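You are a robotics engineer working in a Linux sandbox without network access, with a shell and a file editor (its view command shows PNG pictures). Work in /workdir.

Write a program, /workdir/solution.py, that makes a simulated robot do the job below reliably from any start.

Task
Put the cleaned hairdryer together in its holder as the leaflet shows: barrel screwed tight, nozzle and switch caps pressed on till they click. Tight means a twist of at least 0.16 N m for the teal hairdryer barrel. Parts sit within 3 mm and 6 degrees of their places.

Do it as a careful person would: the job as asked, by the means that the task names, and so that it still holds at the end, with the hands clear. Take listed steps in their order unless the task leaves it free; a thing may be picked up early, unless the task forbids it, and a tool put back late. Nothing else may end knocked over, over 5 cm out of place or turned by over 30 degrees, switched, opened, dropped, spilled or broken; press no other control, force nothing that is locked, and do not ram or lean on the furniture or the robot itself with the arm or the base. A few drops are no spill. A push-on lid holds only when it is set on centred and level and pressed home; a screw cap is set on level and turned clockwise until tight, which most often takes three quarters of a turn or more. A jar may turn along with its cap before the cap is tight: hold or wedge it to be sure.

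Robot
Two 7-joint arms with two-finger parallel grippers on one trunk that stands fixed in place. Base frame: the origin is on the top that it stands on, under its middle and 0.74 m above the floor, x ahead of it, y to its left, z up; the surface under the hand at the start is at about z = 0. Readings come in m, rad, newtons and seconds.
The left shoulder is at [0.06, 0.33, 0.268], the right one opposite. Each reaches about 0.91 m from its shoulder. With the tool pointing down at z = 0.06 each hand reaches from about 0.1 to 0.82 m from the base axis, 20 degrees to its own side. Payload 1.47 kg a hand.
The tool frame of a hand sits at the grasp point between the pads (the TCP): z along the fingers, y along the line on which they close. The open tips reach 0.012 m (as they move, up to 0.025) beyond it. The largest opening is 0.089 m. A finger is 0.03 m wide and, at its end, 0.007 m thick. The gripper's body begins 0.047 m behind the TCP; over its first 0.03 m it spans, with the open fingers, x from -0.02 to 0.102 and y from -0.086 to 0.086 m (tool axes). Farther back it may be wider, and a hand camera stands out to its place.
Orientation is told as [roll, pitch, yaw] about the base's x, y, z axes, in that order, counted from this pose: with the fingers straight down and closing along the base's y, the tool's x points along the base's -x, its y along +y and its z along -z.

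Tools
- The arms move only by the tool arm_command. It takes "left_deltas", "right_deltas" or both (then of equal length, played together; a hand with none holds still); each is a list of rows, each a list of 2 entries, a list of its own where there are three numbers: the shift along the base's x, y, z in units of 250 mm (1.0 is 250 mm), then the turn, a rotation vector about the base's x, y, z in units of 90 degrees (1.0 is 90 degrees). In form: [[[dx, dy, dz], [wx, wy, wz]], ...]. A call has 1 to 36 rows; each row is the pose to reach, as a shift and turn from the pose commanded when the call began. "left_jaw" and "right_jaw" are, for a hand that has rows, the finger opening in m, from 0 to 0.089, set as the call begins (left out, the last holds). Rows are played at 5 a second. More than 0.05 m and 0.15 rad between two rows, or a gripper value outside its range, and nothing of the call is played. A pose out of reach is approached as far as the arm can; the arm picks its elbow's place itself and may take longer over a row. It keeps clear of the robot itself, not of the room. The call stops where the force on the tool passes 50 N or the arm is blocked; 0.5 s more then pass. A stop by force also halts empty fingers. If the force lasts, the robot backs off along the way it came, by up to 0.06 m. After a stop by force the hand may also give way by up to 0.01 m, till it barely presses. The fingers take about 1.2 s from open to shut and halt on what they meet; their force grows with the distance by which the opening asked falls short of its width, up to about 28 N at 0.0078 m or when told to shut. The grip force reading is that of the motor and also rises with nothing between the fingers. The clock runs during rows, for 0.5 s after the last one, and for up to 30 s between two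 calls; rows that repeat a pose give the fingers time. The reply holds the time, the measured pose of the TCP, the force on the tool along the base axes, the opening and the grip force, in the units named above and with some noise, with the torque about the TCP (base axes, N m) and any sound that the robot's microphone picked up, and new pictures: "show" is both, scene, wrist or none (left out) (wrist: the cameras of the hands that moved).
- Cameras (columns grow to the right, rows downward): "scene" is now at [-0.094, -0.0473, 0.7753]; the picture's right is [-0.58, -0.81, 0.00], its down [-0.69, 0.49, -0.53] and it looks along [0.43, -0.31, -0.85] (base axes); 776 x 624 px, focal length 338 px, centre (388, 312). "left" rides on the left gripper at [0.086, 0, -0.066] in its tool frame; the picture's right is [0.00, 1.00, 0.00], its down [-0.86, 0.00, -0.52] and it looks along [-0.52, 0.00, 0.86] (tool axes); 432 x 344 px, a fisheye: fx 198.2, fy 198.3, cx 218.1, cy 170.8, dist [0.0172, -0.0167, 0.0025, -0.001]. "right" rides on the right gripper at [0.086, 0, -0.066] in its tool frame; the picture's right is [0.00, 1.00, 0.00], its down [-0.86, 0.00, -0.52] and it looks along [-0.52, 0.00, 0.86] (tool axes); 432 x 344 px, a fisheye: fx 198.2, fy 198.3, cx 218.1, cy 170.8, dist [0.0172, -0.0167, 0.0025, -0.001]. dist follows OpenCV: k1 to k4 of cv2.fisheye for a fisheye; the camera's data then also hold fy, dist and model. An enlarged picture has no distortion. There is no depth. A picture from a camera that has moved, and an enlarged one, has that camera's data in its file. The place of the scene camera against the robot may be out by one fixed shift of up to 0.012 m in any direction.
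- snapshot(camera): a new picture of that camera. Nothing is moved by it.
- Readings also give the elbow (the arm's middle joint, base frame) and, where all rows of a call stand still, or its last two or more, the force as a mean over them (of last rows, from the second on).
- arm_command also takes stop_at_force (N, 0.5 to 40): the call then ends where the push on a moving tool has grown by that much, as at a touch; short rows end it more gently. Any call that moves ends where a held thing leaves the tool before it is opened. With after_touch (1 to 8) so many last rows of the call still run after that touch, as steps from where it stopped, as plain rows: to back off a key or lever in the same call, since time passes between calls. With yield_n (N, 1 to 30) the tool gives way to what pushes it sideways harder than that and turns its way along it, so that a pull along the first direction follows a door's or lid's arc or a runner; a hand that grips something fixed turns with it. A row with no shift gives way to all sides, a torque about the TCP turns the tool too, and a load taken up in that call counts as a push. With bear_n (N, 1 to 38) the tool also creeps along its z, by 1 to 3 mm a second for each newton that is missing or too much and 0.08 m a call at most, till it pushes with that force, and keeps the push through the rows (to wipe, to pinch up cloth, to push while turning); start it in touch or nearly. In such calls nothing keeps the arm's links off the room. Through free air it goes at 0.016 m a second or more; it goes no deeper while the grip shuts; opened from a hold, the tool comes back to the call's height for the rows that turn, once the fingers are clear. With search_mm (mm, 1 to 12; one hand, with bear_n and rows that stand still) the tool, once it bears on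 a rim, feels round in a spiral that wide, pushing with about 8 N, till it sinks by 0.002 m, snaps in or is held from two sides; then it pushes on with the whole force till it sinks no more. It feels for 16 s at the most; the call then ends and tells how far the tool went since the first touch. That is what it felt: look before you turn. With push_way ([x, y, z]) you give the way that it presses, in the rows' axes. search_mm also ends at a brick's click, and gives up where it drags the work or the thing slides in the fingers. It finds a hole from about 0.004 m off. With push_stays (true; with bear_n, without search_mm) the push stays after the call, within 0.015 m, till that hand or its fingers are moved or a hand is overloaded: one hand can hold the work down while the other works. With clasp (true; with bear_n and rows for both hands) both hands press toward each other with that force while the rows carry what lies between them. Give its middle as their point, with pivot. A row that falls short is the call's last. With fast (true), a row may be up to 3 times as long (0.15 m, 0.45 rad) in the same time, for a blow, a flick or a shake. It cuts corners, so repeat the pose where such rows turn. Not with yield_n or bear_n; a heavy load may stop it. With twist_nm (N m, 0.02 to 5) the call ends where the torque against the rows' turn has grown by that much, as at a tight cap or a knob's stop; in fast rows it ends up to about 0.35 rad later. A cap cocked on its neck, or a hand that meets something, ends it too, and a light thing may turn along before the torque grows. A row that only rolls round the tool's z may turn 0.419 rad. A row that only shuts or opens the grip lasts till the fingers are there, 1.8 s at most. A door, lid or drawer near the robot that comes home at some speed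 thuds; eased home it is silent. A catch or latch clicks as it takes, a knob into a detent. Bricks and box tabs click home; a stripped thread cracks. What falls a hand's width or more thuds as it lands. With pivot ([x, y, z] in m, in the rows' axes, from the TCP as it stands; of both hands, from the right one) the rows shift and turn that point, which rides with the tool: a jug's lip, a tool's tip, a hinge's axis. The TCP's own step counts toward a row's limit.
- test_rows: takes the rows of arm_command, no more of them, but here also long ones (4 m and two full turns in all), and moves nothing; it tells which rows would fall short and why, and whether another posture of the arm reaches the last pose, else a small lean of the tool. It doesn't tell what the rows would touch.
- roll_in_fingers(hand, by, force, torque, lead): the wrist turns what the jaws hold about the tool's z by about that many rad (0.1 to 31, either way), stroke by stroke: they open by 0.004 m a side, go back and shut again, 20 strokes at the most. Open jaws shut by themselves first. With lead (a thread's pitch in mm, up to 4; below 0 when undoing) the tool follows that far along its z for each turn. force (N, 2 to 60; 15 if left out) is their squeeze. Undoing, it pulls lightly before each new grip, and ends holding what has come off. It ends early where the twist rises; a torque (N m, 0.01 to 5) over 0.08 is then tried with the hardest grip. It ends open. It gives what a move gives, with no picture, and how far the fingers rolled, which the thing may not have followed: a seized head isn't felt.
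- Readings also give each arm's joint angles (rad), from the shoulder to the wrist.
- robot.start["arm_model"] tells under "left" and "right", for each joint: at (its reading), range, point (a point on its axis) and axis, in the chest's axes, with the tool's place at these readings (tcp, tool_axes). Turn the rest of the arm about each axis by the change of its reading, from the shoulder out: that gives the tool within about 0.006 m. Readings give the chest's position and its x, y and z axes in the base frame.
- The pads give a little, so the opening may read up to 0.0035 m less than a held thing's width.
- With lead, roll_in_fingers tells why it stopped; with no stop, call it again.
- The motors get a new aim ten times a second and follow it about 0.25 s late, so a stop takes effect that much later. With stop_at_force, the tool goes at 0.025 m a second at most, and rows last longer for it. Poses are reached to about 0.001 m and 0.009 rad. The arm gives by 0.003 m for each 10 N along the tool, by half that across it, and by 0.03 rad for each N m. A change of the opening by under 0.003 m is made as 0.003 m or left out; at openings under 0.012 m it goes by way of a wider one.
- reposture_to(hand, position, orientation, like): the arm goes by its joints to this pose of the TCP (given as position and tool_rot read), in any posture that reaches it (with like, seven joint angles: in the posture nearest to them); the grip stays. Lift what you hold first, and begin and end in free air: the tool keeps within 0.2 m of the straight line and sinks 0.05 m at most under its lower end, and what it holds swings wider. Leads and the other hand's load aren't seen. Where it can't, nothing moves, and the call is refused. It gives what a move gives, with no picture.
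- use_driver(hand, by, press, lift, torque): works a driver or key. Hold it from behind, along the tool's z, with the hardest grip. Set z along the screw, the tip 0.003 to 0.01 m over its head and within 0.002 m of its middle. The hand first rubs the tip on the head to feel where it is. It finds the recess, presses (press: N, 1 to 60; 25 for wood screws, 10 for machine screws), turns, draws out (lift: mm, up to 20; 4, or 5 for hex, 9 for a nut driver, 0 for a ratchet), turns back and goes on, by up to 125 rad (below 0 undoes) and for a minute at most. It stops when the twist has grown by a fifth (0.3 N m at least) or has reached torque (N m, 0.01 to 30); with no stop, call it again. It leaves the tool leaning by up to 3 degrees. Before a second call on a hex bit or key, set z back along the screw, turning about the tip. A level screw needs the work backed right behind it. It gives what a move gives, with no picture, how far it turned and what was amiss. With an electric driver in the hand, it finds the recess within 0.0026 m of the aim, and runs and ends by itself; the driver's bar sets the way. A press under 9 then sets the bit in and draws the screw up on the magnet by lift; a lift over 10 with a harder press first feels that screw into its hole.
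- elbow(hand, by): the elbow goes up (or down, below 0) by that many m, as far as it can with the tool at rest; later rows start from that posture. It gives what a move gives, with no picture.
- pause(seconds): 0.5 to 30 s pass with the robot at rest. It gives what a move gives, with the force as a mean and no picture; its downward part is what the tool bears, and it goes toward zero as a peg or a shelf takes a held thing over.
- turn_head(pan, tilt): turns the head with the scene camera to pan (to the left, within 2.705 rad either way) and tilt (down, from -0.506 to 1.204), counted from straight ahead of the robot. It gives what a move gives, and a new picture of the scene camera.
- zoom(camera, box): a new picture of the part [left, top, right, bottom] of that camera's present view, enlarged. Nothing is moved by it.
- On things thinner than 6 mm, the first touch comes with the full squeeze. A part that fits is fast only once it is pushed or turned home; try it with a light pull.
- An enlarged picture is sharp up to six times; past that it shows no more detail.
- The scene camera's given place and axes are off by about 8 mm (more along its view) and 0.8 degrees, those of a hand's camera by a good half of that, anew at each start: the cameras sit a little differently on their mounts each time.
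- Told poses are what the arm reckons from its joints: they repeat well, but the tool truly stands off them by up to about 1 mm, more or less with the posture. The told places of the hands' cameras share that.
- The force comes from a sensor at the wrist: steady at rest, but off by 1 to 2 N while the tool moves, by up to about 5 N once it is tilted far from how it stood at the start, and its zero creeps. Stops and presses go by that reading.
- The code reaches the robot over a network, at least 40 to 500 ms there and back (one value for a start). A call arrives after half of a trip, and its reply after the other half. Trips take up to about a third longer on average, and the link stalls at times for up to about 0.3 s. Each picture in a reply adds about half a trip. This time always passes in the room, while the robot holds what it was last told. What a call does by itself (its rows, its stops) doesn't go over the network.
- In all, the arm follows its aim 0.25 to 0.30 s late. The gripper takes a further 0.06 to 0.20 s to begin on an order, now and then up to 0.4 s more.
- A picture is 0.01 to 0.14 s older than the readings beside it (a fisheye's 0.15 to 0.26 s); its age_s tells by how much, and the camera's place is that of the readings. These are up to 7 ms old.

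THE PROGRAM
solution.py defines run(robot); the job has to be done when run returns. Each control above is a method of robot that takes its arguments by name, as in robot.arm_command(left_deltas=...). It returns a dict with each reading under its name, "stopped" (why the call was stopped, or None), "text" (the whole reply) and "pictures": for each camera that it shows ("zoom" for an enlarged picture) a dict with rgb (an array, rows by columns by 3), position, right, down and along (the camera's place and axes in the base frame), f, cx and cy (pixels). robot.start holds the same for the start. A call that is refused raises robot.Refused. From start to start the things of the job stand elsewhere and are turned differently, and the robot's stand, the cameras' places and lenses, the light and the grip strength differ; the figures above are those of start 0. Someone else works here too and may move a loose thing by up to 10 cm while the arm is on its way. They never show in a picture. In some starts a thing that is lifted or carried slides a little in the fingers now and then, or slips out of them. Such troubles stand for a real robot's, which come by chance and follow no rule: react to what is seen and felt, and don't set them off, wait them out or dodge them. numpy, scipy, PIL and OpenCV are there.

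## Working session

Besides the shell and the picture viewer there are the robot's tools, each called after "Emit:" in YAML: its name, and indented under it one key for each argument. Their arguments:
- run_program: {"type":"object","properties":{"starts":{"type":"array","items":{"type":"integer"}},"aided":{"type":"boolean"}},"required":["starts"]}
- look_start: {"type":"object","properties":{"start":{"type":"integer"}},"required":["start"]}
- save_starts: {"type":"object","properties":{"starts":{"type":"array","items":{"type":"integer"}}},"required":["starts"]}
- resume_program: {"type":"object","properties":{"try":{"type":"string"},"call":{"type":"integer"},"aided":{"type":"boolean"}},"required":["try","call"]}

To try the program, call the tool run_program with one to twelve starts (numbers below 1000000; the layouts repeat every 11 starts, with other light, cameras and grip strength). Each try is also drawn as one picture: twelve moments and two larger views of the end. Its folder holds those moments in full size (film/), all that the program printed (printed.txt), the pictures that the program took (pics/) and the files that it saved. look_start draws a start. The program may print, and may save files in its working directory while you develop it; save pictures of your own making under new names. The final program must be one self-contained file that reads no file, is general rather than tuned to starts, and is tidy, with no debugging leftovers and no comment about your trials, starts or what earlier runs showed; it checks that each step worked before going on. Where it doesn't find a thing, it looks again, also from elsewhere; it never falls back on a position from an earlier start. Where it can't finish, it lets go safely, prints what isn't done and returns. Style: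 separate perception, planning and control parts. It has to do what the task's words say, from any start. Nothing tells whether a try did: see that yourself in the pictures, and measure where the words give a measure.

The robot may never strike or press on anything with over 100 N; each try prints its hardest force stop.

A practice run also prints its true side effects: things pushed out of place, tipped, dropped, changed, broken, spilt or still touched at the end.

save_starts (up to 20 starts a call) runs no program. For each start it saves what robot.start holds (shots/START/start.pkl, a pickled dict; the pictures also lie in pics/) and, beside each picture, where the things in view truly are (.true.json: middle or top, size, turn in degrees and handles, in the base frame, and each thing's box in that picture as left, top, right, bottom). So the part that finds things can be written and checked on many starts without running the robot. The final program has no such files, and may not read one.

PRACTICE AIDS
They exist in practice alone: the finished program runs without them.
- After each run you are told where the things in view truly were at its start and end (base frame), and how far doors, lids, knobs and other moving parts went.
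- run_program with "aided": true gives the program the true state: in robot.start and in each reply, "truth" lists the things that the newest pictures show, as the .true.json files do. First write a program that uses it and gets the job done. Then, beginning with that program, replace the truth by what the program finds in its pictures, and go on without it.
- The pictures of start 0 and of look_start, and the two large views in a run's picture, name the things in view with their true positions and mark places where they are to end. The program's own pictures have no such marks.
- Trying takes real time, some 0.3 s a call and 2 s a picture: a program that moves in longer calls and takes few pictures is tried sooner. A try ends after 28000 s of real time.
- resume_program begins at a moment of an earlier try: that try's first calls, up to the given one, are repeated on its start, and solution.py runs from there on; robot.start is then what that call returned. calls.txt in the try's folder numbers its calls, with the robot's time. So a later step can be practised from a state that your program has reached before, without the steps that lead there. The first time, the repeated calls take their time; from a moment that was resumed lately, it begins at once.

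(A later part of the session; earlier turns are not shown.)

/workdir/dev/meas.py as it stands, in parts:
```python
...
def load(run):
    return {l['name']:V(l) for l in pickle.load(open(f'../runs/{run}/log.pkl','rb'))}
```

```bash
cd /workdir; ls; ls dev runs shots; cat dev/base.py dev/kin.py dev/mech.py
```

```text
dev
pics
runs
shots
solution.py
start0
dev:
Q1.pkl
Q2.pkl
base.py
e1.py
e2.py
e3.py
e4.py
e5.py
e6.py
e7.py
e8.py
kin.py
lib.py
m1.py
m2.py
m3.py
m4.py
m5.py
m6.py
m7.py
m8.py
meas.py
mech.py
model1.py
pr.sh
view.py

runs:
002_start1
003_start1
004_start1
005_start1
006_start0
007_start1
008_start1
009_start1
010_start1
011_start1
012_start1
013_start1

shots:
0
1
10
2
3
4
5
6
7
8
9
import numpy as np, cv2, pickle
from scipy.spatial.transform import Rotation as Rot
R0=np.diag([-1.,1.,-1.])
def Rz(a): return Rot.from_rotvec([0,0,a]).as_matrix()
def RV(v): return Rot.from_rotvec(v).as_matrix()
def LOG(R): return Rot.from_matrix(R).as_rotvec()
def down(yaw=0,tilt=0): return Rz(yaw)@RV([0,tilt,0])@R0
def project(p,P):
    d=np.atleast_2d(P)-p['position']
    x,y,z=d@p['right'],d@p['down'],d@p['along']
    if p.get('model')=='fisheye':
        r=np.hypot(x,y)+1e-12; t=np.arctan2(r,z); k=p['dist']
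        td=t*(1+k[0]*t**2+k[1]*t**4+k[2]*t**6+k[3]*t**8)
        return np.c_[p['cx']+p['f']*td*x/r,p['cy']+p['fy']*td*y/r]
    return np.c_[p['cx']+p['f']*x/z,p['cy']+p['f']*y/z]
class Dev:
    def __init__(s,robot):
        s.robot=robot; s.r=robot.start; s.log=[]; s.campose={}
    def pose(s,h):
        return np.array(s.r[h+'_position']),Rot.from_euler('xyz',s.r[h+'_tool_rot']).as_matrix()@R0
    def rows(s,h,p,R,step=0.04,ang=0.14,hold=0):
        p0,Q=s.pose(h); d=np.array(p)-p0; w=LOG(R@Q.T)
        n=max(1,int(np.ceil(max(np.linalg.norm(d)/step,np.linalg.norm(w)/ang))))
        rows=[[list(d*i/n/0.25),list(w*i/n/(np.pi/2))] for i in range(1,n+1)]
        return rows+[rows[-1]]*hold
    def move(s,h,p,R=None,jaw=None,step=0.04,ang=0.14,hold=0,v=False,**k):
        if R is None: R=s.pose(h)[1]
        rows=s.rows(h,p,R,step,ang,hold)
        if jaw is not None: k[h+'_jaw']=jaw
        s.r=s.robot.arm_command(**{h+'_deltas':rows},**k)
        p1,R1=s.pose(h)
        if v or s.r['stopped'] or np.linalg.norm(p1-p)>0.003: s.say(h,'move err %s %.3f'%(np.round((p1-p)*1000,1),np.linalg.norm(LOG(R@R1.T))))
        return s.r
    def say(s,h,msg=''):
        r=s.r
        extra=[l[:260] for l in r['text'].split('\n') if not l.startswith(('left','right','chest','head','time'))]
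        print(f"t={r['time']}",msg,h,r[h+'_position'],r[h+'_tool_rot'],'F',r[h+'_contact_force'],'T',r[h+'_ft_torque'],'w',r[h+'_grip_width'],r[h+'_grasp_force'],extra or '')
    def cam(s,h):
        p,R=s.pose(h); c=dict(CAM0)
        c['position']=p+R@np.array([0.086,0,-0.066]); c['right']=R[:,1]; c['down']=R@np.array([-0.8563,0,-0.5165]); c['along']=R@np.array([-0.5165,0,0.8563])
        return c
    def snap(s,h,name):
        q=s.robot.snapshot(camera=h); pic=q['pictures'][h]
        s.log.append(dict(name=name,hand=h,pose=s.pose(h) if h!='scene' else None,pic=pic,truth=q.get('truth'))); return pic
    def zoom(s,h,P,size,name):
        c=s.cam(h); u=project(c,P)[0]; w=c['f']*size/np.linalg.norm(P-c['position'])/2
        w=min(w,171); u=np.clip(u,[w*1.256,w],[432-w*1.256,344-w])
        q=s.robot.zoom(camera=h,box=[max(0.,float(u[0]-w*1.256)),max(0.,float(u[1]-w)),min(432.,float(u[0]+w*1.256)),min(344.,float(u[1]+w))]); pic=q['pictures']['zoom']
        s.log.append(dict(name=name,hand=h,pose=s.pose(h),pic=pic,truth=q.get('truth'),P=P)); return pic
    def save(s,n='log.pkl'): pickle.dump(s.log,open(n,'wb'))
    def truth(s,key):
        for t in s.r.get('truth') or []:
            if key in t['name']: return t
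    def repo(s,h,p,R,like=None):
        k={} if like is None else dict(like=[float(v) for v in like])
        try:
            s.r=s.robot.reposture_to(hand=h,position=[float(v) for v in p],orientation=[float(v) for v in Rot.from_matrix(R@R0.T).as_euler('xyz')],**k); return True
        except s.robot.Refused as e:
            s.why=str(e); return False
    def test(s,h,p,R=None):
        if R is None: R=s.pose(h)[1]
        return s.robot.test_rows(**{h+'_deltas':s.rows(h,p,R,step=1,ang=7)})
class Kin:
    def __init__(s,start,h):
        m=start['arm_model'][h]; s.at=np.array(m['at']); s.range=np.array(m['range'])
        c=np.array(start['chest position']); A=np.array(start['chest axes']).T
        s.point=np.array(m['point'])@A.T+c; s.axis=np.array(m['axis'])@A.T; s.axis/=np.linalg.norm(s.axis,axis=1)[:,None]
        s.tcp=A@np.array(m['tcp'])+c; s.R=Rot.from_matrix(A@np.array(m['tool_axes']).T).as_matrix()
    def fk(s,q):
        R=np.eye(3); t=np.zeros(3); P=[]; A=[]
        Q=Rot.from_rotvec(s.axis*(q-s.at)[:,None]).as_matrix()
        for i in range(7):
            P.append(R@s.point[i]+t); A.append(R@s.axis[i])
            t=t+R@(s.point[i]-Q[i]@s.point[i]); R=R@Q[i]
        return R@s.tcp+t,R@s.R,np.array(P),np.array(A)
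    def ik(s,p,R,q,fix=None,n=100):
        q=np.array(q,float)
        for _ in range(n):
            p1,R1,P,A=s.fk(q)
            e=np.r_[p-p1,0.3*LOG(R@R1.T)]
            if np.linalg.norm(e)<1e-5: return q
            J=np.r_[np.cross(A,p1-P).T,0.3*A.T]
            if fix is not None: J[:,fix]=0
            d=J.T@np.linalg.solve(J@J.T+1e-4*np.eye(6),e)
            q=np.clip(q+d*min(1,0.3/np.abs(d).max()),s.range[:,0],s.range[:,1])
        return None
def natural(K,p,R,h='right'):
    b=K.point[0]; w=p-R[:,2]*0.247
    az=np.arctan2(w[1]-b[1],w[0]-b[0]); sg=K.axis[0][2]
    best=None
    rel=(np.arctan2(R[1,0],R[0,0])-az+np.pi)%(2*np.pi)-np.pi
    for q3 in (0,0.3,-0.3,0.7,-0.7,1.1,-1.1):
        for q7 in (rel,-rel):
            q=K.ik(p,R,[az*sg,0,q3,2.3,0,0.9,np.clip(q7,-3,3)],fix=2)
            if q is not None and np.all(np.minimum(q-K.range[:,0],K.range[:,1]-q)>0.06): return q
    return None
def go(D,h,p,R):
    K=Kin(START1,h); q=natural(K,np.array(p),R,h)
    if q is None: print('no ik',np.round(p,3)); return False
    t=D.r['time']
    if not D.repo(h,p,R,q): print('refused',np.round(p,3),np.round(q,2),D.why); return False
    e=np.abs(np.array(D.r[h+'_joint angles'])-q).max()
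    if e>0.1 or np.linalg.norm(D.pose(h)[0]-p)>0.003: D.say(h,'posture differs %s'%np.round(q,2))
    return True
h='right'; CUP=np.array([0.3341,-0.08975,0]); HY=np.radians(-89.8)
def ext(w): return 0.012+0.055*(np.sqrt(1-(0.644-(0.0445-w/2)/0.055)**2)-0.765)
def travel(D,p,R):
    K=Kin(START1,h); q0=np.array(D.r['right_joint angles']); q1=natural(K,np.array(p),R)
    n=max(2,int(np.abs(q1-q0).max()/0.02)); path=[K.fk(q0+(q1-q0)*i/n)[:2] for i in range(1,n+1)]
    pts=[]; last=D.pose(h)
    for i,(a,A) in enumerate(path):
        if np.linalg.norm(a-last[0])>0.03 or np.linalg.norm(LOG(A@last[1].T))>0.11 or i==n-1: pts.append((a,A)); last=(a,A)
    for i in range(0,len(pts),18):
        p0,Q=D.pose(h)
        D.r=D.robot.arm_command(right_deltas=[[list((a-p0)/0.25),list(LOG(A@Q.T)/(np.pi/2))] for a,A in pts[i:i+18]])
    e=np.array(D.r['right_joint angles'])-q1
    if np.abs(e).max()>0.1 or D.r['stopped']: print('travel dq',np.round(e,2),D.r['stopped'])
def fine(D,p,R):
    for _ in range(3):
        D.move(h,p,R,hold=1)
        e=D.pose(h)[0]-p
        if np.linalg.norm(e)<0.00025: break
    print('fine',_,np.round(e*1000,1),np.round(LOG(D.pose(h)[1]@R.T)*1000))
def jaw(D,w,n=1):
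    D.r=D.robot.arm_command(right_deltas=[[[0,0,0],[0,0,0]]]*n,right_jaw=w)
def tr(D,key):
    q=D.robot.snapshot(camera='scene'); D.log.append(dict(name='s'+key,pic=q['pictures']['scene']))
    T=[t for t in q['truth'] if key in t['name']]
    print('TRUTH',[(t['centre'],t['yaw'],t['tilt']) for t in T])
def pick(D,P,R,w,name,up=0.25,wo=None):
    P=np.array(P); travel(D,[P[0],P[1],up],R); jaw(D,wo or w+0.014)
    D.move(h,P+[0,0,0.04],R); fine(D,P,R); jaw(D,0.0); D.say(h,'grip '+name)
    D.move(h,[P[0],P[1],up],R,hold=2); D.say(h,'lifted')
    p,Q=D.pose(h); D.zoom(h,p+Q[:,2]*0.03,0.09,name+'_held')
def insert(D,P,R,zs,ze,name,w,up=0.25,F=6):
    travel(D,[P[0],P[1],up],R); D.move(h,[P[0],P[1],zs+0.01],R); fine(D,np.array([P[0],P[1],zs]),R); D.say(h,'above')
    p,Q=D.pose(h); D.zoom(h,p+Q[:,2]*0.04,0.11,name+'_above')
    D.move(h,[P[0],P[1],ze],R,step=0.004,stop_at_force=F,v=True)
def leave(D,w,name,up=0.25):
    jaw(D,w); D.say(h,'open'); p,R=D.pose(h); D.move(h,[p[0],p[1],up],R,v=True); tr(D,name)
    D.zoom(h,CUP+[0,0,0.07],0.11,name+'_done')
```

```bash
cd /workdir; cat dev/meas.py; cat dev/view.py; cat dev/pr.sh; cat dev/e8.py; cat dev/model1.py | cut -c1-300
```

```text
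from lib import *
from scipy.optimize import least_squares
from view import sheet
np.set_printoptions(precision=2,suppress=True,linewidth=170)
class V:
    def __init__(s,l):
        s.l=l; p=l['pic']; s.p=p; s.name=l['name']; s.img=cv2.GaussianBlur(p['rgb'].astype(np.float32),(0,0),0.7)
        A=np.c_[p['right'],p['down'],p['along']]; s.A=Rot.from_matrix(A).as_matrix(); s.c=np.array(p['position'])
    def cam(s,cal):
        A=s.A@RV(cal[3:]*1e-3); q=dict(s.p); q.update(position=s.c+s.A@cal[:3]*1e-3,right=A[:,0],down=A[:,1],along=A[:,2]); return q
    def edge(s,u,n,S):
        k=np.arange(-S-1,S+1.01,0.5); t=np.c_[-n[:,1],n[:,0]]
        pr=0
        for a in (-1.5,0,1.5):
            X=(u+a*t)[:,None]+k[None,:,None]*n[:,None]
            pr=pr+cv2.remap(s.img,X[...,0].astype(np.float32),X[...,1].astype(np.float32),cv2.INTER_LINEAR,borderMode=cv2.BORDER_REPLICATE)/3
        g=np.linalg.norm(pr[:,2:]-pr[:,:-2],axis=2); k=k[1:-1]
        pk=(g[:,1:-1]>=g[:,:-2])&(g[:,1:-1]>g[:,2:]); sc=pk*np.minimum(g[:,1:-1],25)*np.exp(-0.5*(k[1:-1]/(0.7*S))**2)
        i=sc.argmax(1)+1; r=np.arange(len(u)); a,b,c=g[r,i-1],g[r,i],g[r,i+1]
        off=k[i]+0.25*(a-c)/np.minimum(a-2*b+c,-1e-6)
        H,W=s.img.shape[:2]
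        ok=(sc.max(1)>2.0)&(u[:,0]>3)&(u[:,1]>3)&(u[:,0]<W-4)&(u[:,1]<H-4)
        return np.where(ok,off,0),ok,b
def circle(c,r,z,eye,kind,n=60):
    # kind: a all, n near side, f far side ; mm
    az=np.arctan2(eye[1]-c[1],eye[0]-c[0]); d=np.hypot(eye[1]-c[1],eye[0]-c[0])
    if kind=='a': a=np.linspace(0,2*np.pi,n,endpoint=False)
    elif kind=='n': a=az+np.linspace(-1.1,1.1,n//3)
    elif kind=='f': a=az+np.pi+np.linspace(-1.2,1.2,n//3)
    elif kind=='s': a=az+np.r_[np.linspace(-2,2,n//2)]
    return np.c_[c[0]+r*np.cos(a),c[1]+r*np.sin(a),z+0*a],np.c_[-np.sin(a),np.cos(a),0*a]
def line(a,b,n=12):
    a=np.array(a,float);b=np.array(b,float); t=np.linspace(0.1,0.9,n)[:,None]
    return a+(b-a)*t,np.tile((b-a)/np.linalg.norm(b-a),(n,1))
def sil(c,r0,z0,r1,z1,eye,n=10):
    az=np.arctan2(eye[1]-c[1],eye[0]-c[0]); d=np.hypot(eye[1]-c[1],eye[0]-c[0])
    k=(r1-r0)/(z1-z0); ca=np.clip((r0+k*(eye[2]-z0))/d,-1,1); o=[]
    for sg in (1,-1):
        a=az+sg*np.arccos(ca); o.append(line([c[0]+r0*np.cos(a),c[1]+r0*np.sin(a),z0],[c[0]+r1*np.cos(a),c[1]+r1*np.sin(a),z1],n))
    return cat(o)
def cat(o): return np.vstack([a for a,b in o]),np.vstack([b for a,b in o])
def place(PT,x,y,yaw,z=0):
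    R=Rz(np.radians(yaw)); return PT[0]@R.T+[x,y,z],PT[1]@R.T
def fit(jobs,P,free,Ss=(12,8,5,3,2,2),verbose=True):
    # jobs: (view, fn(P,eye_mm)->(pts,tan))
    def unpack(x):
        Q=dict(P); Q.update(zip(free,x)); return Q
    def calv(Q): return np.array([Q[k] for k in ('tx','ty','tz','wx','wy','wz')])
    x=np.array([P[k] for k in free],float)
    for S in Ss:
        Q=unpack(x); obs=[]
        for v,fn in jobs:
            c=v.cam(calv(Q)); p,t=fn(Q,c['position']*1000); u=project(c,p*1e-3); d=project(c,(p+t*0.1)*1e-3)-u
            n=np.c_[-d[:,1],d[:,0]]/np.linalg.norm(d,axis=1)[:,None]
            off,ok,g=v.edge(u,n,S); obs.append((u+off[:,None]*n,n,ok))
        def res(x,split=False):
            Q=unpack(x); o=[]
            for (v,fn),(m,n,ok) in zip(jobs,obs):
                c=v.cam(calv(Q)); p,t=fn(Q,c['position']*1000); o.append((((project(c,p*1e-3)-m)*n).sum(1))[ok])
            return o if split else np.concatenate(o)
        r=least_squares(res,x,loss='cauchy',f_scale=max(0.4,S/4),max_nfev=8); x=r.x
    Q=unpack(x)
    if verbose:
        print({k:round(float(Q[k]),2) for k in free})
        print([(v.name,round(float(np.median(np.abs(e))),2),len(e)) for (v,fn),e in zip(jobs,res(x,True))])
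    return Q
def draw(jobs,Q,out='../pics/v.png',scale=1,cols=4):
    ims=[]
    for v,fn in jobs:
        c=v.cam(np.array([Q[k] for k in ('tx','ty','tz','wx','wy','wz')])); p,t=fn(Q,c['position']*1000); u=project(c,p*1e-3)
        im=cv2.resize(v.p['rgb'],None,fx=scale,fy=scale,interpolation=cv2.INTER_CUBIC)
        for a in ((u+0.5)*scale-0.5): cv2.circle(im,(int(a[0]*16),int(a[1]*16)),16,(0,255,0),-1,cv2.LINE_AA,4)
        ims.append(im)
    sheet(ims,[v.name for v,f in jobs],out,cols=cols)
def ortho(v,Q,cx,cy,z,half,res=0.25,yaw=0,halfy=None):
    c=v.cam(np.array([Q[k] for k in ('tx','ty','tz','wx','wy','wz')])); halfy=halfy or half
    X,Y=np.meshgrid(np.arange(-half,half,res),-np.arange(-halfy,halfy,res)); P=np.c_[X.ravel(),Y.ravel(),0*X.ravel()+z]@Rz(np.radians(yaw)).T+[cx,cy,0]
    u=project(c,P*1e-3).reshape(*X.shape,2).astype(np.float32)
    return cv2.remap(v.p['rgb'],u[...,0],u[...,1],cv2.INTER_CUBIC)
def load(run):
    return {l['name']:V(l) for l in pickle.load(open(f'../runs/{run}/log.pkl','rb'))}
import pickle,sys,numpy as np,cv2
from PIL import Image, ImageDraw
def sheet(ims,names,out,cols=4,scale=1):
    w=max(i.shape[1] for i in ims);h=max(i.shape[0] for i in ims)
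    w=int(w*scale);h=int(h*scale)
    W=Image.new('RGB',(w*min(cols,len(ims)),h*((len(ims)+cols-1)//cols)))
    d=ImageDraw.Draw(W)
    for i,(im,n) in enumerate(zip(ims,names)):
        I=Image.fromarray(im)
        if scale!=1: I=I.resize((int(im.shape[1]*scale),int(im.shape[0]*scale)),Image.LANCZOS)
        W.paste(I,((i%cols)*w,(i//cols)*h)); d.text(((i%cols)*w+3,(i//cols)*h+3),str(n),fill=(255,255,0))
    W.save(out)
if __name__=='__main__':
    L=pickle.load(open(sys.argv[1],'rb'))
    idx=eval(sys.argv[2]) if len(sys.argv)>2 else range(len(L))
    sheet([L[i]['pic']['rgb'] for i in idx],[f"{i} {L[i]['name']} f={L[i]['pic']['f']:.0f}" for i in idx],'/workdir/pics/v.png',cols=int(sys.argv[3]) if len(sys.argv)>3 else 4,scale=float(sys.argv[4]) if len(sys.argv)>4 else 1)
#!/bin/bash
R=${1:-$(ls -d /workdir/runs/* | tail -1)}
sed -E 's/ q \[[^]]*\]//; s/ right / /; s/, /,/g; s/ None \[\]//' $R/printed.txt
def run(robot):
    D=Dev(robot)
    try:
        for k in range(3):
            jaw(D,0.062); p,R=D.pose(h)
            D.r=robot.arm_command(right_deltas=[[[0,0,0],[0,0,0.4*i/(np.pi/2)]] for i in range(1,14)]); jaw(D,0); D.say(h,'regrip')
            D.r=robot.arm_command(right_deltas=[[[0,0,0],[0,0,-0.145*i/(np.pi/2)]] for i in range(1,37)],bear_n=4,twist_nm=0.1)
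            D.say(h,'turn'); print(D.r['right_joint angles'])
            if D.r['stopped']: break
        for i in range(14):
            D.r=robot.arm_command(right_deltas=[[[0,0,0],[0,0,-0.04/(np.pi/2)]]]*2)
            r=D.r; print(r['right_tool_rot'][2],r['right_position'][2],r['right_ft_torque'][2],r['right_contact_force'][2],[l for l in r['text'].split('\n') if not l.startswith(('left','right','chest','head','time'))])
    finally: D.save()
START1={'arm_model': {'left': {'at': [0.48799, 0.14469, 0.2131, 1.50744, -0.03281, 1.49295, -2.44416], 'range': [[-3.05433, 3.05433], [-2.02458, 2.05949], [-3.05433, 3.05433], [-0.05236, 3.15905], [-3.05433, 3.05433], [-1.65806, 3.10669], [-3.05433, 3.05433]], 'point': [[0.06, 0.33, 0.0], [0.06, 0.3
CAM0={'position': [0.3034, -0.3619, 0.3807], 'right': [0.0001, 1.0, -0.0], 'down': [0.8563, -0.0, 0.5165], 'along': [0.5165, -0.0001, -0.8563], 'f': 198.2, 'cx': 218.1, 'cy': 170.8, 'fy': 198.3, 'dist': [0.0172, -0.0167, 0.0025, -0.001], 'model': 'fisheye', 'age_s': 0.173}
```

View /workdir/start0/pics/000_scene.png

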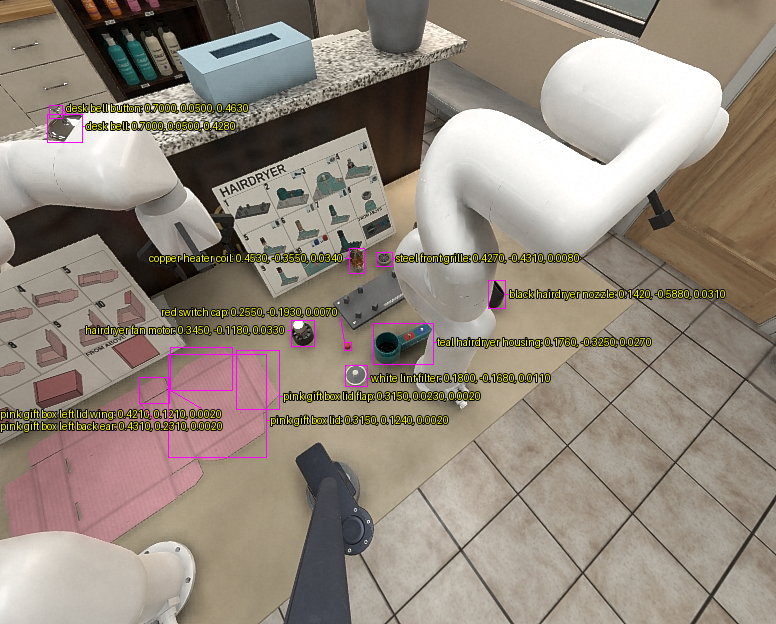

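```bash
cd /workdir; cat runs/013_start1/calls.txt | tail -30 | cut -c1-200; dev/pr.sh; ls pics runs/013_start1 runs/013_start1/*/ | head -80; python3 -c "
import json
for s in range(11):
    T=json.load(open(f'shots/{s}/pics/000_scene.true.json'))
    if s==0: print(T if isinstance(T,dict) else T[:3])
"
```

```text
201 287.2 s arm_command
202 289.0 s arm_command
203 290.8 s arm_command
204 292.6 s arm_command
205 293.9 s arm_command
206 297.1 s arm_command
207 298.9 s arm_command
208 306.8 s arm_command
209 308.0 s arm_command
210 311.4 s arm_command
211 313.1 s arm_command
212 321.4 s arm_command
213 323.0 s arm_command
214 326.2 s arm_command
215 328.2 s arm_command
216 332.9 s arm_command
217 333.9 s arm_command
218 335.0 s arm_command
219 336.0 s arm_command
220 337.0 s arm_command
221 338.0 s arm_command
222 339.1 s arm_command
223 340.1 s arm_command
224 341.1 s arm_command
225 342.1 s arm_command
226 343.2 s arm_command
227 344.2 s arm_command
228 345.2 s arm_command
229 346.2 s arm_command
230 347.3 s arm_command
t=298.9 regrip [0.3342,-0.0886,0.1457] [0.003,0.002,-0.025] F [-1.2,-2.4,1.7] T [-0.04,-0.08,0.0] w 0.0508 27.1 
t=306.8 turn [0.3346,-0.0893,0.144] [0.003,0.005,1.038] F [-0.1,-2.1,1.9] T [0.03,-0.02,-0.01] w 0.0508 27.1 
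[-0.012,-0.297,0.723,2.529,0.26,0.862,2.618]
t=313.1 regrip [0.3346,-0.0887,0.1438] [0.0,0.0,-0.044] F [-0.1,-0.5,0.6] T [0.06,-0.03,-0.01] w 0.0516 27.5 
t=321.4 turn [0.335,-0.0889,0.142] [0.0,0.004,1.016] F [-0.9,-3.6,4.7] T [0.07,0.03,0.03] w 0.0516 27.1 
[0.01,-0.29,0.703,2.536,0.246,0.848,2.653]
t=328.2 regrip [0.3342,-0.0888,0.1414] [0.003,0.003,-0.061] F [-0.2,-0.3,0.6] T [0.01,-0.04,-0.01] w 0.0516 27.5 
t=332.9 turn [0.3356,-0.0883,0.1404] [0.004,0.005,-2.536] F [0.8,0.2,0.8] T [0.04,0.01,-0.15] w 0.0516 27.5 ['stopped in row 19 (right hand): the torque grew by the amount asked; the commanded pose is now the measured one']
[0.386,-0.234,0.335,2.546,0.098,0.815,0.04]
-2.568 0.1404 0.15 0.6 []
-2.602 0.1404 0.17 0.4 []
-2.645 0.1404 0.2 0.3 []
-2.683 0.1404 0.22 0.2 []
-2.719 0.1404 0.24 0.1 []
-2.763 0.1403 0.26 0.3 []
-2.802 0.1404 0.29 0.6 []
-2.841 0.1403 0.29 0.5 []
-2.876 0.1404 0.4 0.3 []
-2.924 0.1406 0.24 0.8 []
-2.958 0.1405 0.29 0.6 []
-2.988 0.1405 0.59 0.8 []
-3.021 0.1405 0.83 0.5 []
-3.063 0.1405 0.81 1.5 []
pics:
leaf.png
sheet0.png
sheet1.png
sheet2.png
v.png

runs/013_start1:
calls.txt
film
film.png
log.pkl
printed.txt
solution.py

runs/013_start1/film/:
00_235s.png
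01_248s.png
02_248s.png
03_261s.png
04_276s.png
05_291s.png
06_291s.png
07_307s.png
08_323s.png
09_340s.png
10_340s.png
11_347s.png
{'time_s': 0.0, 'things': [{'name': 'teal hairdryer housing', 'centre': [0.176, -0.325, 0.027], 'size': [0.188, 0.064, 0.054], 'yaw': -98.0, 'tilt': 0, 'foot_top_z': [0.0, 0.054], 'box': [373, 323, 433, 364]}, {'name': 'white lint filter', 'centre': [0.18, -0.168, 0.011], 'size': [0.051, 0.051, 0.021], 'yaw': 49.0, 'tilt': 0, 'foot_top_z': [0.0, 0.021], 'box': [345, 365, 367, 386]}, {'name': 'hairdryer fan motor', 'centre': [0.345, -0.118, 0.033], 'size': [0.051, 0.051, 0.065], 'yaw': -163.0, 'tilt': 0, 'foot_top_z': [0.0, 0.065], 'box': [291, 320, 314, 346]}, {'name': 'copper heater coil', 'centre': [0.453, -0.355, 0.034], 'size': [0.037, 0.037, 0.068], 'yaw': -171.0, 'tilt': 0, 'foot_top_z': [0.0, 0.068], 'box': [349, 248, 364, 273]}, {'name': 'beige mica sleeve', 'centre': [0.411, -0.547, 0.046], 'size': [0.042, 0.042, 0.091], 'yaw': -21.0, 'tilt': 0, 'foot_top_z': [0.0, 0.091]}, {'name': 'steel front grille', 'centre': [0.427, -0.431, 0.008], 'size': [0.044, 0.044, 0.016], 'yaw': 95.0, 'tilt': 0, 'foot_top_z': [0.0, 0.016], 'box': [376, 252, 392, 266]}, {'name': 'teal hairdryer barrel', 'centre': [0.274, -0.56, 0.028], 'size': [0.066, 0.064, 0.105], 'yaw': -47.0, 'tilt': 96, 'foot_top_z': [-0.009, 0.065]}, {'name': 'black hairdryer nozzle', 'centre': [0.142, -0.588, 0.031], 'size': [0.057, 0.052, 0.062], 'yaw': 167.0, 'tilt': 0, 'foot_top_z': [0.0, 0.062], 'box': [488, 280, 505, 308]}, {'name': 'red switch cap', 'centre': [0.255, -0.193, 0.007], 'size': [0.016, 0.016, 0.014], 'yaw': 127.0, 'tilt': 0, 'foot_top_z': [0.0, 0.014], 'box': [344, 342, 351, 350]}, {'name': 'blue switch cap', 'centre': [0.084, -0.427, 0.007], 'size': [0.016, 0.016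, 0.014], 'yaw': 148.0, 'tilt': 0, 'foot_top_z': [0.0, 0.014]}, {'name': 'pink gift box left lid wing', 'centre': [0.421, 0.121, 0.002], 'handles': [[0.435, 0.11, 0.002]], 'moves': 'turns', 'axis': [0.0, -1.0, 0.0], 'pivot': [0.402, 0.124, 0.002], 'now': 0.0, 'shut_open': [90.0, 0.0], 'box': [170, 347, 232, 390]}, {'name': 'pink gift box lid flap', 'centre': [0.315, 0.023, 0.002], 'handles': [[0.315, 0.01, 0.002]], 'moves': 'turns', 'axis': [-1.0, 0.0, 0.0], 'pivot': [0.315, 0.043, 0.002], 'now': 0.0, 'shut_open': [90.0, 0.0], 'box': [236, 350, 279, 409]}, {'name': 'desk bell', 'centre': [0.7, 0.05, 0.428], 'size': [0.084, 0.084, 0.046], 'yaw': 90.0, 'tilt': 0, 'foot_top_z': [0.405, 0.451], 'box': [47, 114, 82, 142]}, {'name': 'desk bell button', 'centre': [0.7, 0.05, 0.463], 'moves': 'slides', 'axis': [0.0, 0.0, -1.0], 'now': -0.0, 'shut_open': [0.0, 0.006], 'box': [49, 105, 62, 118]}, {'name': 'pink gift box lid', 'centre': [0.315, 0.124, 0.002], 'moves': 'turns', 'axis': [-1.0, 0.0, 0.0], 'pivot': [0.315, 0.206, 0.002], 'now': 0.0, 'shut_open': [90.0, 0.0], 'box': [168, 354, 266, 457]}, {'name': 'pink gift box left back ear', 'centre': [0.431, 0.231, 0.002], 'handles': [[0.421, 0.21, 0.002]], 'moves': 'turns', 'axis': [-1.0, 0.0, 0.0], 'pivot': [0.432, 0.258, 0.002], 'now': 0.0, 'shut_open': [90.0, 0.0], 'box': [139, 377, 169, 403]}]}
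```

```bash
cd /workdir; python3 -c "
import json
for s in range(11):
    T=json.load(open(f'shots/{s}/pics/000_scene.true.json'))['things']
    print(s,' | '.join('%s %.3f,%.3f,%d'%(t['name'].split()[-1] if 'cap' not in t['name'] else t['name'].split()[0],t['centre'][0],t['centre'][1],t['yaw']) for t in T if 'size' in t and 'bell' not in t['name']))
"; cat dev/e5.py dev/e6.py
```

```text
0 housing 0.176,-0.325,-98 | filter 0.180,-0.168,49 | motor 0.345,-0.118,-163 | coil 0.453,-0.355,-171 | sleeve 0.411,-0.547,-21 | grille 0.427,-0.431,95 | barrel 0.274,-0.560,-47 | nozzle 0.142,-0.588,167 | red 0.255,-0.193,127 | blue 0.084,-0.427,148
1 housing 0.184,-0.118,84 | filter 0.183,0.034,46 | motor 0.090,0.050,-105 | coil 0.428,0.091,-71 | sleeve 0.442,-0.237,-10 | grille 0.442,-0.040,113 | barrel 0.360,-0.339,168 | nozzle 0.242,-0.401,-59 | red 0.274,0.100,-94 | blue 0.321,0.150,134 | box 0.710,-0.100,94 | leaflet 0.586,-0.097,-90 | plant 0.700,-0.470,90
2 housing 0.138,-0.192,156 | filter 0.416,-0.086,64 | motor 0.201,-0.063,-71 | coil 0.430,0.015,-116 | sleeve 0.377,-0.494,55 | grille 0.428,-0.354,-32 | barrel 0.290,-0.461,-103 | nozzle 0.224,-0.350,174 | red 0.160,0.061,63 | blue 0.278,-0.043,-51 | box 0.710,-0.200,94 | leaflet 0.592,-0.220,-90
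3 housing 0.217,-0.373,-88 | filter 0.252,-0.110,-8 | motor 0.420,-0.255,130 | coil 0.331,-0.216,13 | sleeve 0.390,-0.631,-179 | grille 0.429,-0.338,-158 | barrel 0.246,-0.638,-145 | nozzle 0.079,-0.449,-129 | red 0.157,-0.224,-13 | blue 0.271,-0.200,26 | leaflet 0.584,-0.311,-91
4 housing 0.143,-0.129,65 | filter 0.207,-0.344,46 | motor 0.301,-0.159,-18 | coil 0.414,-0.052,-32 | sleeve 0.436,-0.597,105 | grille 0.204,-0.427,-172 | barrel 0.445,-0.214,78 | nozzle 0.346,-0.535,-60 | red 0.356,-0.038,-63 | blue 0.405,-0.155,178 | leaflet 0.592,-0.320,-90 | box 0.710,-0.300,94
5 housing 0.193,-0.263,87 | filter 0.489,-0.045,-92 | motor 0.296,-0.153,97 | coil 0.232,-0.091,-90 | sleeve 0.429,-0.390,-73 | grille 0.433,-0.315,-33 | barrel 0.344,-0.574,-179 | nozzle 0.537,-0.601,-36 | red 0.367,-0.138,13 | blue 0.189,-0.434,91 | leaflet 0.592,-0.320,-90 | plant 0.700,-0.670,90
6 housing 0.183,-0.494,-121 | filter 0.424,-0.205,93 | motor 0.364,-0.277,99 | coil 0.132,-0.175,47 | sleeve 0.438,-0.705,-28 | grille 0.447,-0.382,92 | barrel 0.417,-0.581,96 | nozzle 0.360,-0.700,-179 | red 0.436,-0.105,135 | blue 0.513,-0.169,-166
7 housing 0.173,-0.171,-169 | filter 0.409,-0.142,-59 | motor 0.207,-0.280,138 | coil 0.319,-0.176,-39 | sleeve 0.336,-0.554,162 | grille 0.433,-0.306,-29 | barrel 0.203,-0.567,91 | nozzle 0.242,-0.477,95 | red 0.424,-0.217,106 | blue 0.403,-0.037,-102 | leaflet 0.587,-0.290,-91
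8 housing 0.365,-0.074,169 | filter 0.432,-0.288,-9 | motor 0.219,-0.043,-88 | coil 0.450,0.046,-176 | sleeve 0.326,-0.460,-130 | grille 0.430,-0.188,-10 | barrel 0.350,-0.546,82 | nozzle 0.175,-0.523,136 | red 0.198,-0.201,-117 | blue 0.138,-0.243,86 | box 0.710,-0.250,94 | plant 0.700,-0.620,90 | leaflet 0.591,-0.274,-91
9 housing 0.183,-0.619,-85 | filter 0.137,-0.431,72 | motor 0.203,-0.240,45 | coil 0.379,-0.282,129 | sleeve 0.029,-0.565,37 | grille 0.245,-0.330,-133 | barrel 0.218,-0.793,147 | nozzle 0.368,-0.730,97 | red 0.081,-0.157,118 | blue 0.394,-0.450,89 | leaflet 0.542,0.190,-90
10 housing 0.224,-0.232,-80 | filter 0.406,0.014,-175 | motor 0.171,-0.013,-169 | coil 0.432,-0.296,-178 | sleeve 0.389,-0.089,168 | grille 0.357,-0.408,-48 | barrel 0.398,-0.530,-39 | nozzle 0.207,-0.528,-77 | red 0.127,-0.244,-15 | blue 0.262,-0.445,-172 | leaflet 0.592,-0.220,-90 | box 0.710,-0.200,94
def run(robot):
    D=Dev(robot)
    try:
        go(D,'left',[0.2,0.6,0.3],down(np.pi+1.1)); go(D,h,[0.33,-0.3,0.3],down(np.pi))
        y=np.radians(84.3); d=np.array([np.cos(y),np.sin(y),0]); e=np.array([np.cos(HY),np.sin(HY),0])
        pick(D,np.array([0.1776,-0.1786,0.028])+0.055*d,down(y+np.pi),0.032,'housing')
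        insert(D,CUP+0.055*e,down(HY+np.pi),0.07,0.03,'housing',0.032); leave(D,0.045,'housing')
        R=down(np.pi+0.72)
        pick(D,[0.183,0.0339,0.031],down(np.pi+1.2),0.013,'filter',wo=0.03)
        insert(D,CUP,R,0.105,0.035,'filter',0.013); leave(D,0.018,'filter')
        pick(D,[0.0898,0.05,0.068],down(np.pi+0.7),0.027,'motor')
        insert(D,CUP,R,0.14,0.07,'motor',0.027); leave(D,0.036,'motor')
        pick(D,[0.4278,0.091,0.06],down(np.radians(-71+360)),0.037,'coil')
        insert(D,CUP,R,0.15,0.09,'coil',0.037); leave(D,0.05,'coil')
        pick(D,[0.4416,-0.2372,0.08],down(np.radians(90)),0.042,'sleeve',up=0.27)
        insert(D,CUP,R,0.24,0.11,'sleeve',0.042,up=0.27); leave(D,0.056,'sleeve')
    finally: D.save()
def run(robot):
    D=Dev(robot)
    try:
        R=down(np.pi); travel(D,[0.36,-0.33,0.22],R); p=np.array([0.36,-0.33,0.2])
        D.move(h,p,R); c=np.zeros(3); p0=D.pose(h)[0]; out=[]
        for d in [[0,0,0]]*2+[[0.3,0,0]]*4+[[-0.3,0,0]]*4+[[0,0.3,0]]*4+[[0,-0.3,0]]*4+[[0,0,-2]]*3:
            d=np.array(d)*1e-3; c=c+d
            D.r=robot.arm_command(right_deltas=[[list(d/0.25),[0,0,0]]]); a=D.pose(h)[0]-p0-c
            D.r=robot.pause(seconds=0.6); b=D.pose(h)[0]-p0-c
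            out.append(f'{np.round(a*1000,1).tolist()}{np.round(b*1000,1).tolist()}'.replace(' ',''))
        print(' '.join(out))
        y=np.radians(77.85); ax=Rz(y)@np.array([np.sin(np.radians(95.6)),0,np.cos(np.radians(95.6))])
        al=np.radians(40); R=down(y,al); print(R[:,2],R[:,0])
        P=np.array([0.3595,-0.3395,0.028])+ax*0.018+[0,0,0.003]
        travel(D,P+[0,0,0.2],R); jaw(D,0.075); D.move(h,P-R[:,2]*0.06,R); D.move(h,P,R,v=True); jaw(D,0); D.say(h,'grip')
        D.move(h,P+[0,0,0.2],R,v=True); p,Q=D.pose(h); D.zoom(h,p+Q[:,2]*0.02,0.14,'barrel_held')
        R2=down(np.radians(-49)+np.pi,al-np.radians(95.6)); S=np.array([0.25,-0.55,0.0])
        travel(D,S+[0,0,0.22],R2); D.move(h,S+[0,0,0.085],R2,v=True); p,Q=D.pose(h); D.zoom(h,p+Q[:,2]*0.02,0.14,'barrel_held2')
        D.move(h,S+[0,0,0.06],R2,step=0.004,stop_at_force=4,v=True); jaw(D,0.08); p,Q=D.pose(h); D.move(h,p-Q[:,2]*0.07); D.move(h,D.pose(h)[0]+[0,0,0.1],v=True)
        for rel in (-1.5,0,1.5):
            R=down(np.radians(-49)+np.pi+rel); travel(D,S+R[:,0]*0.04+[0,0,0.19],R); robot.pause(seconds=0.6); D.zoom(h,S+[0,0,0.055],0.14,f'barrel_up{rel}')
        print([t for t in D.log[-1]['truth'] if 'barrel' in t['name']])
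    finally: D.save()
```

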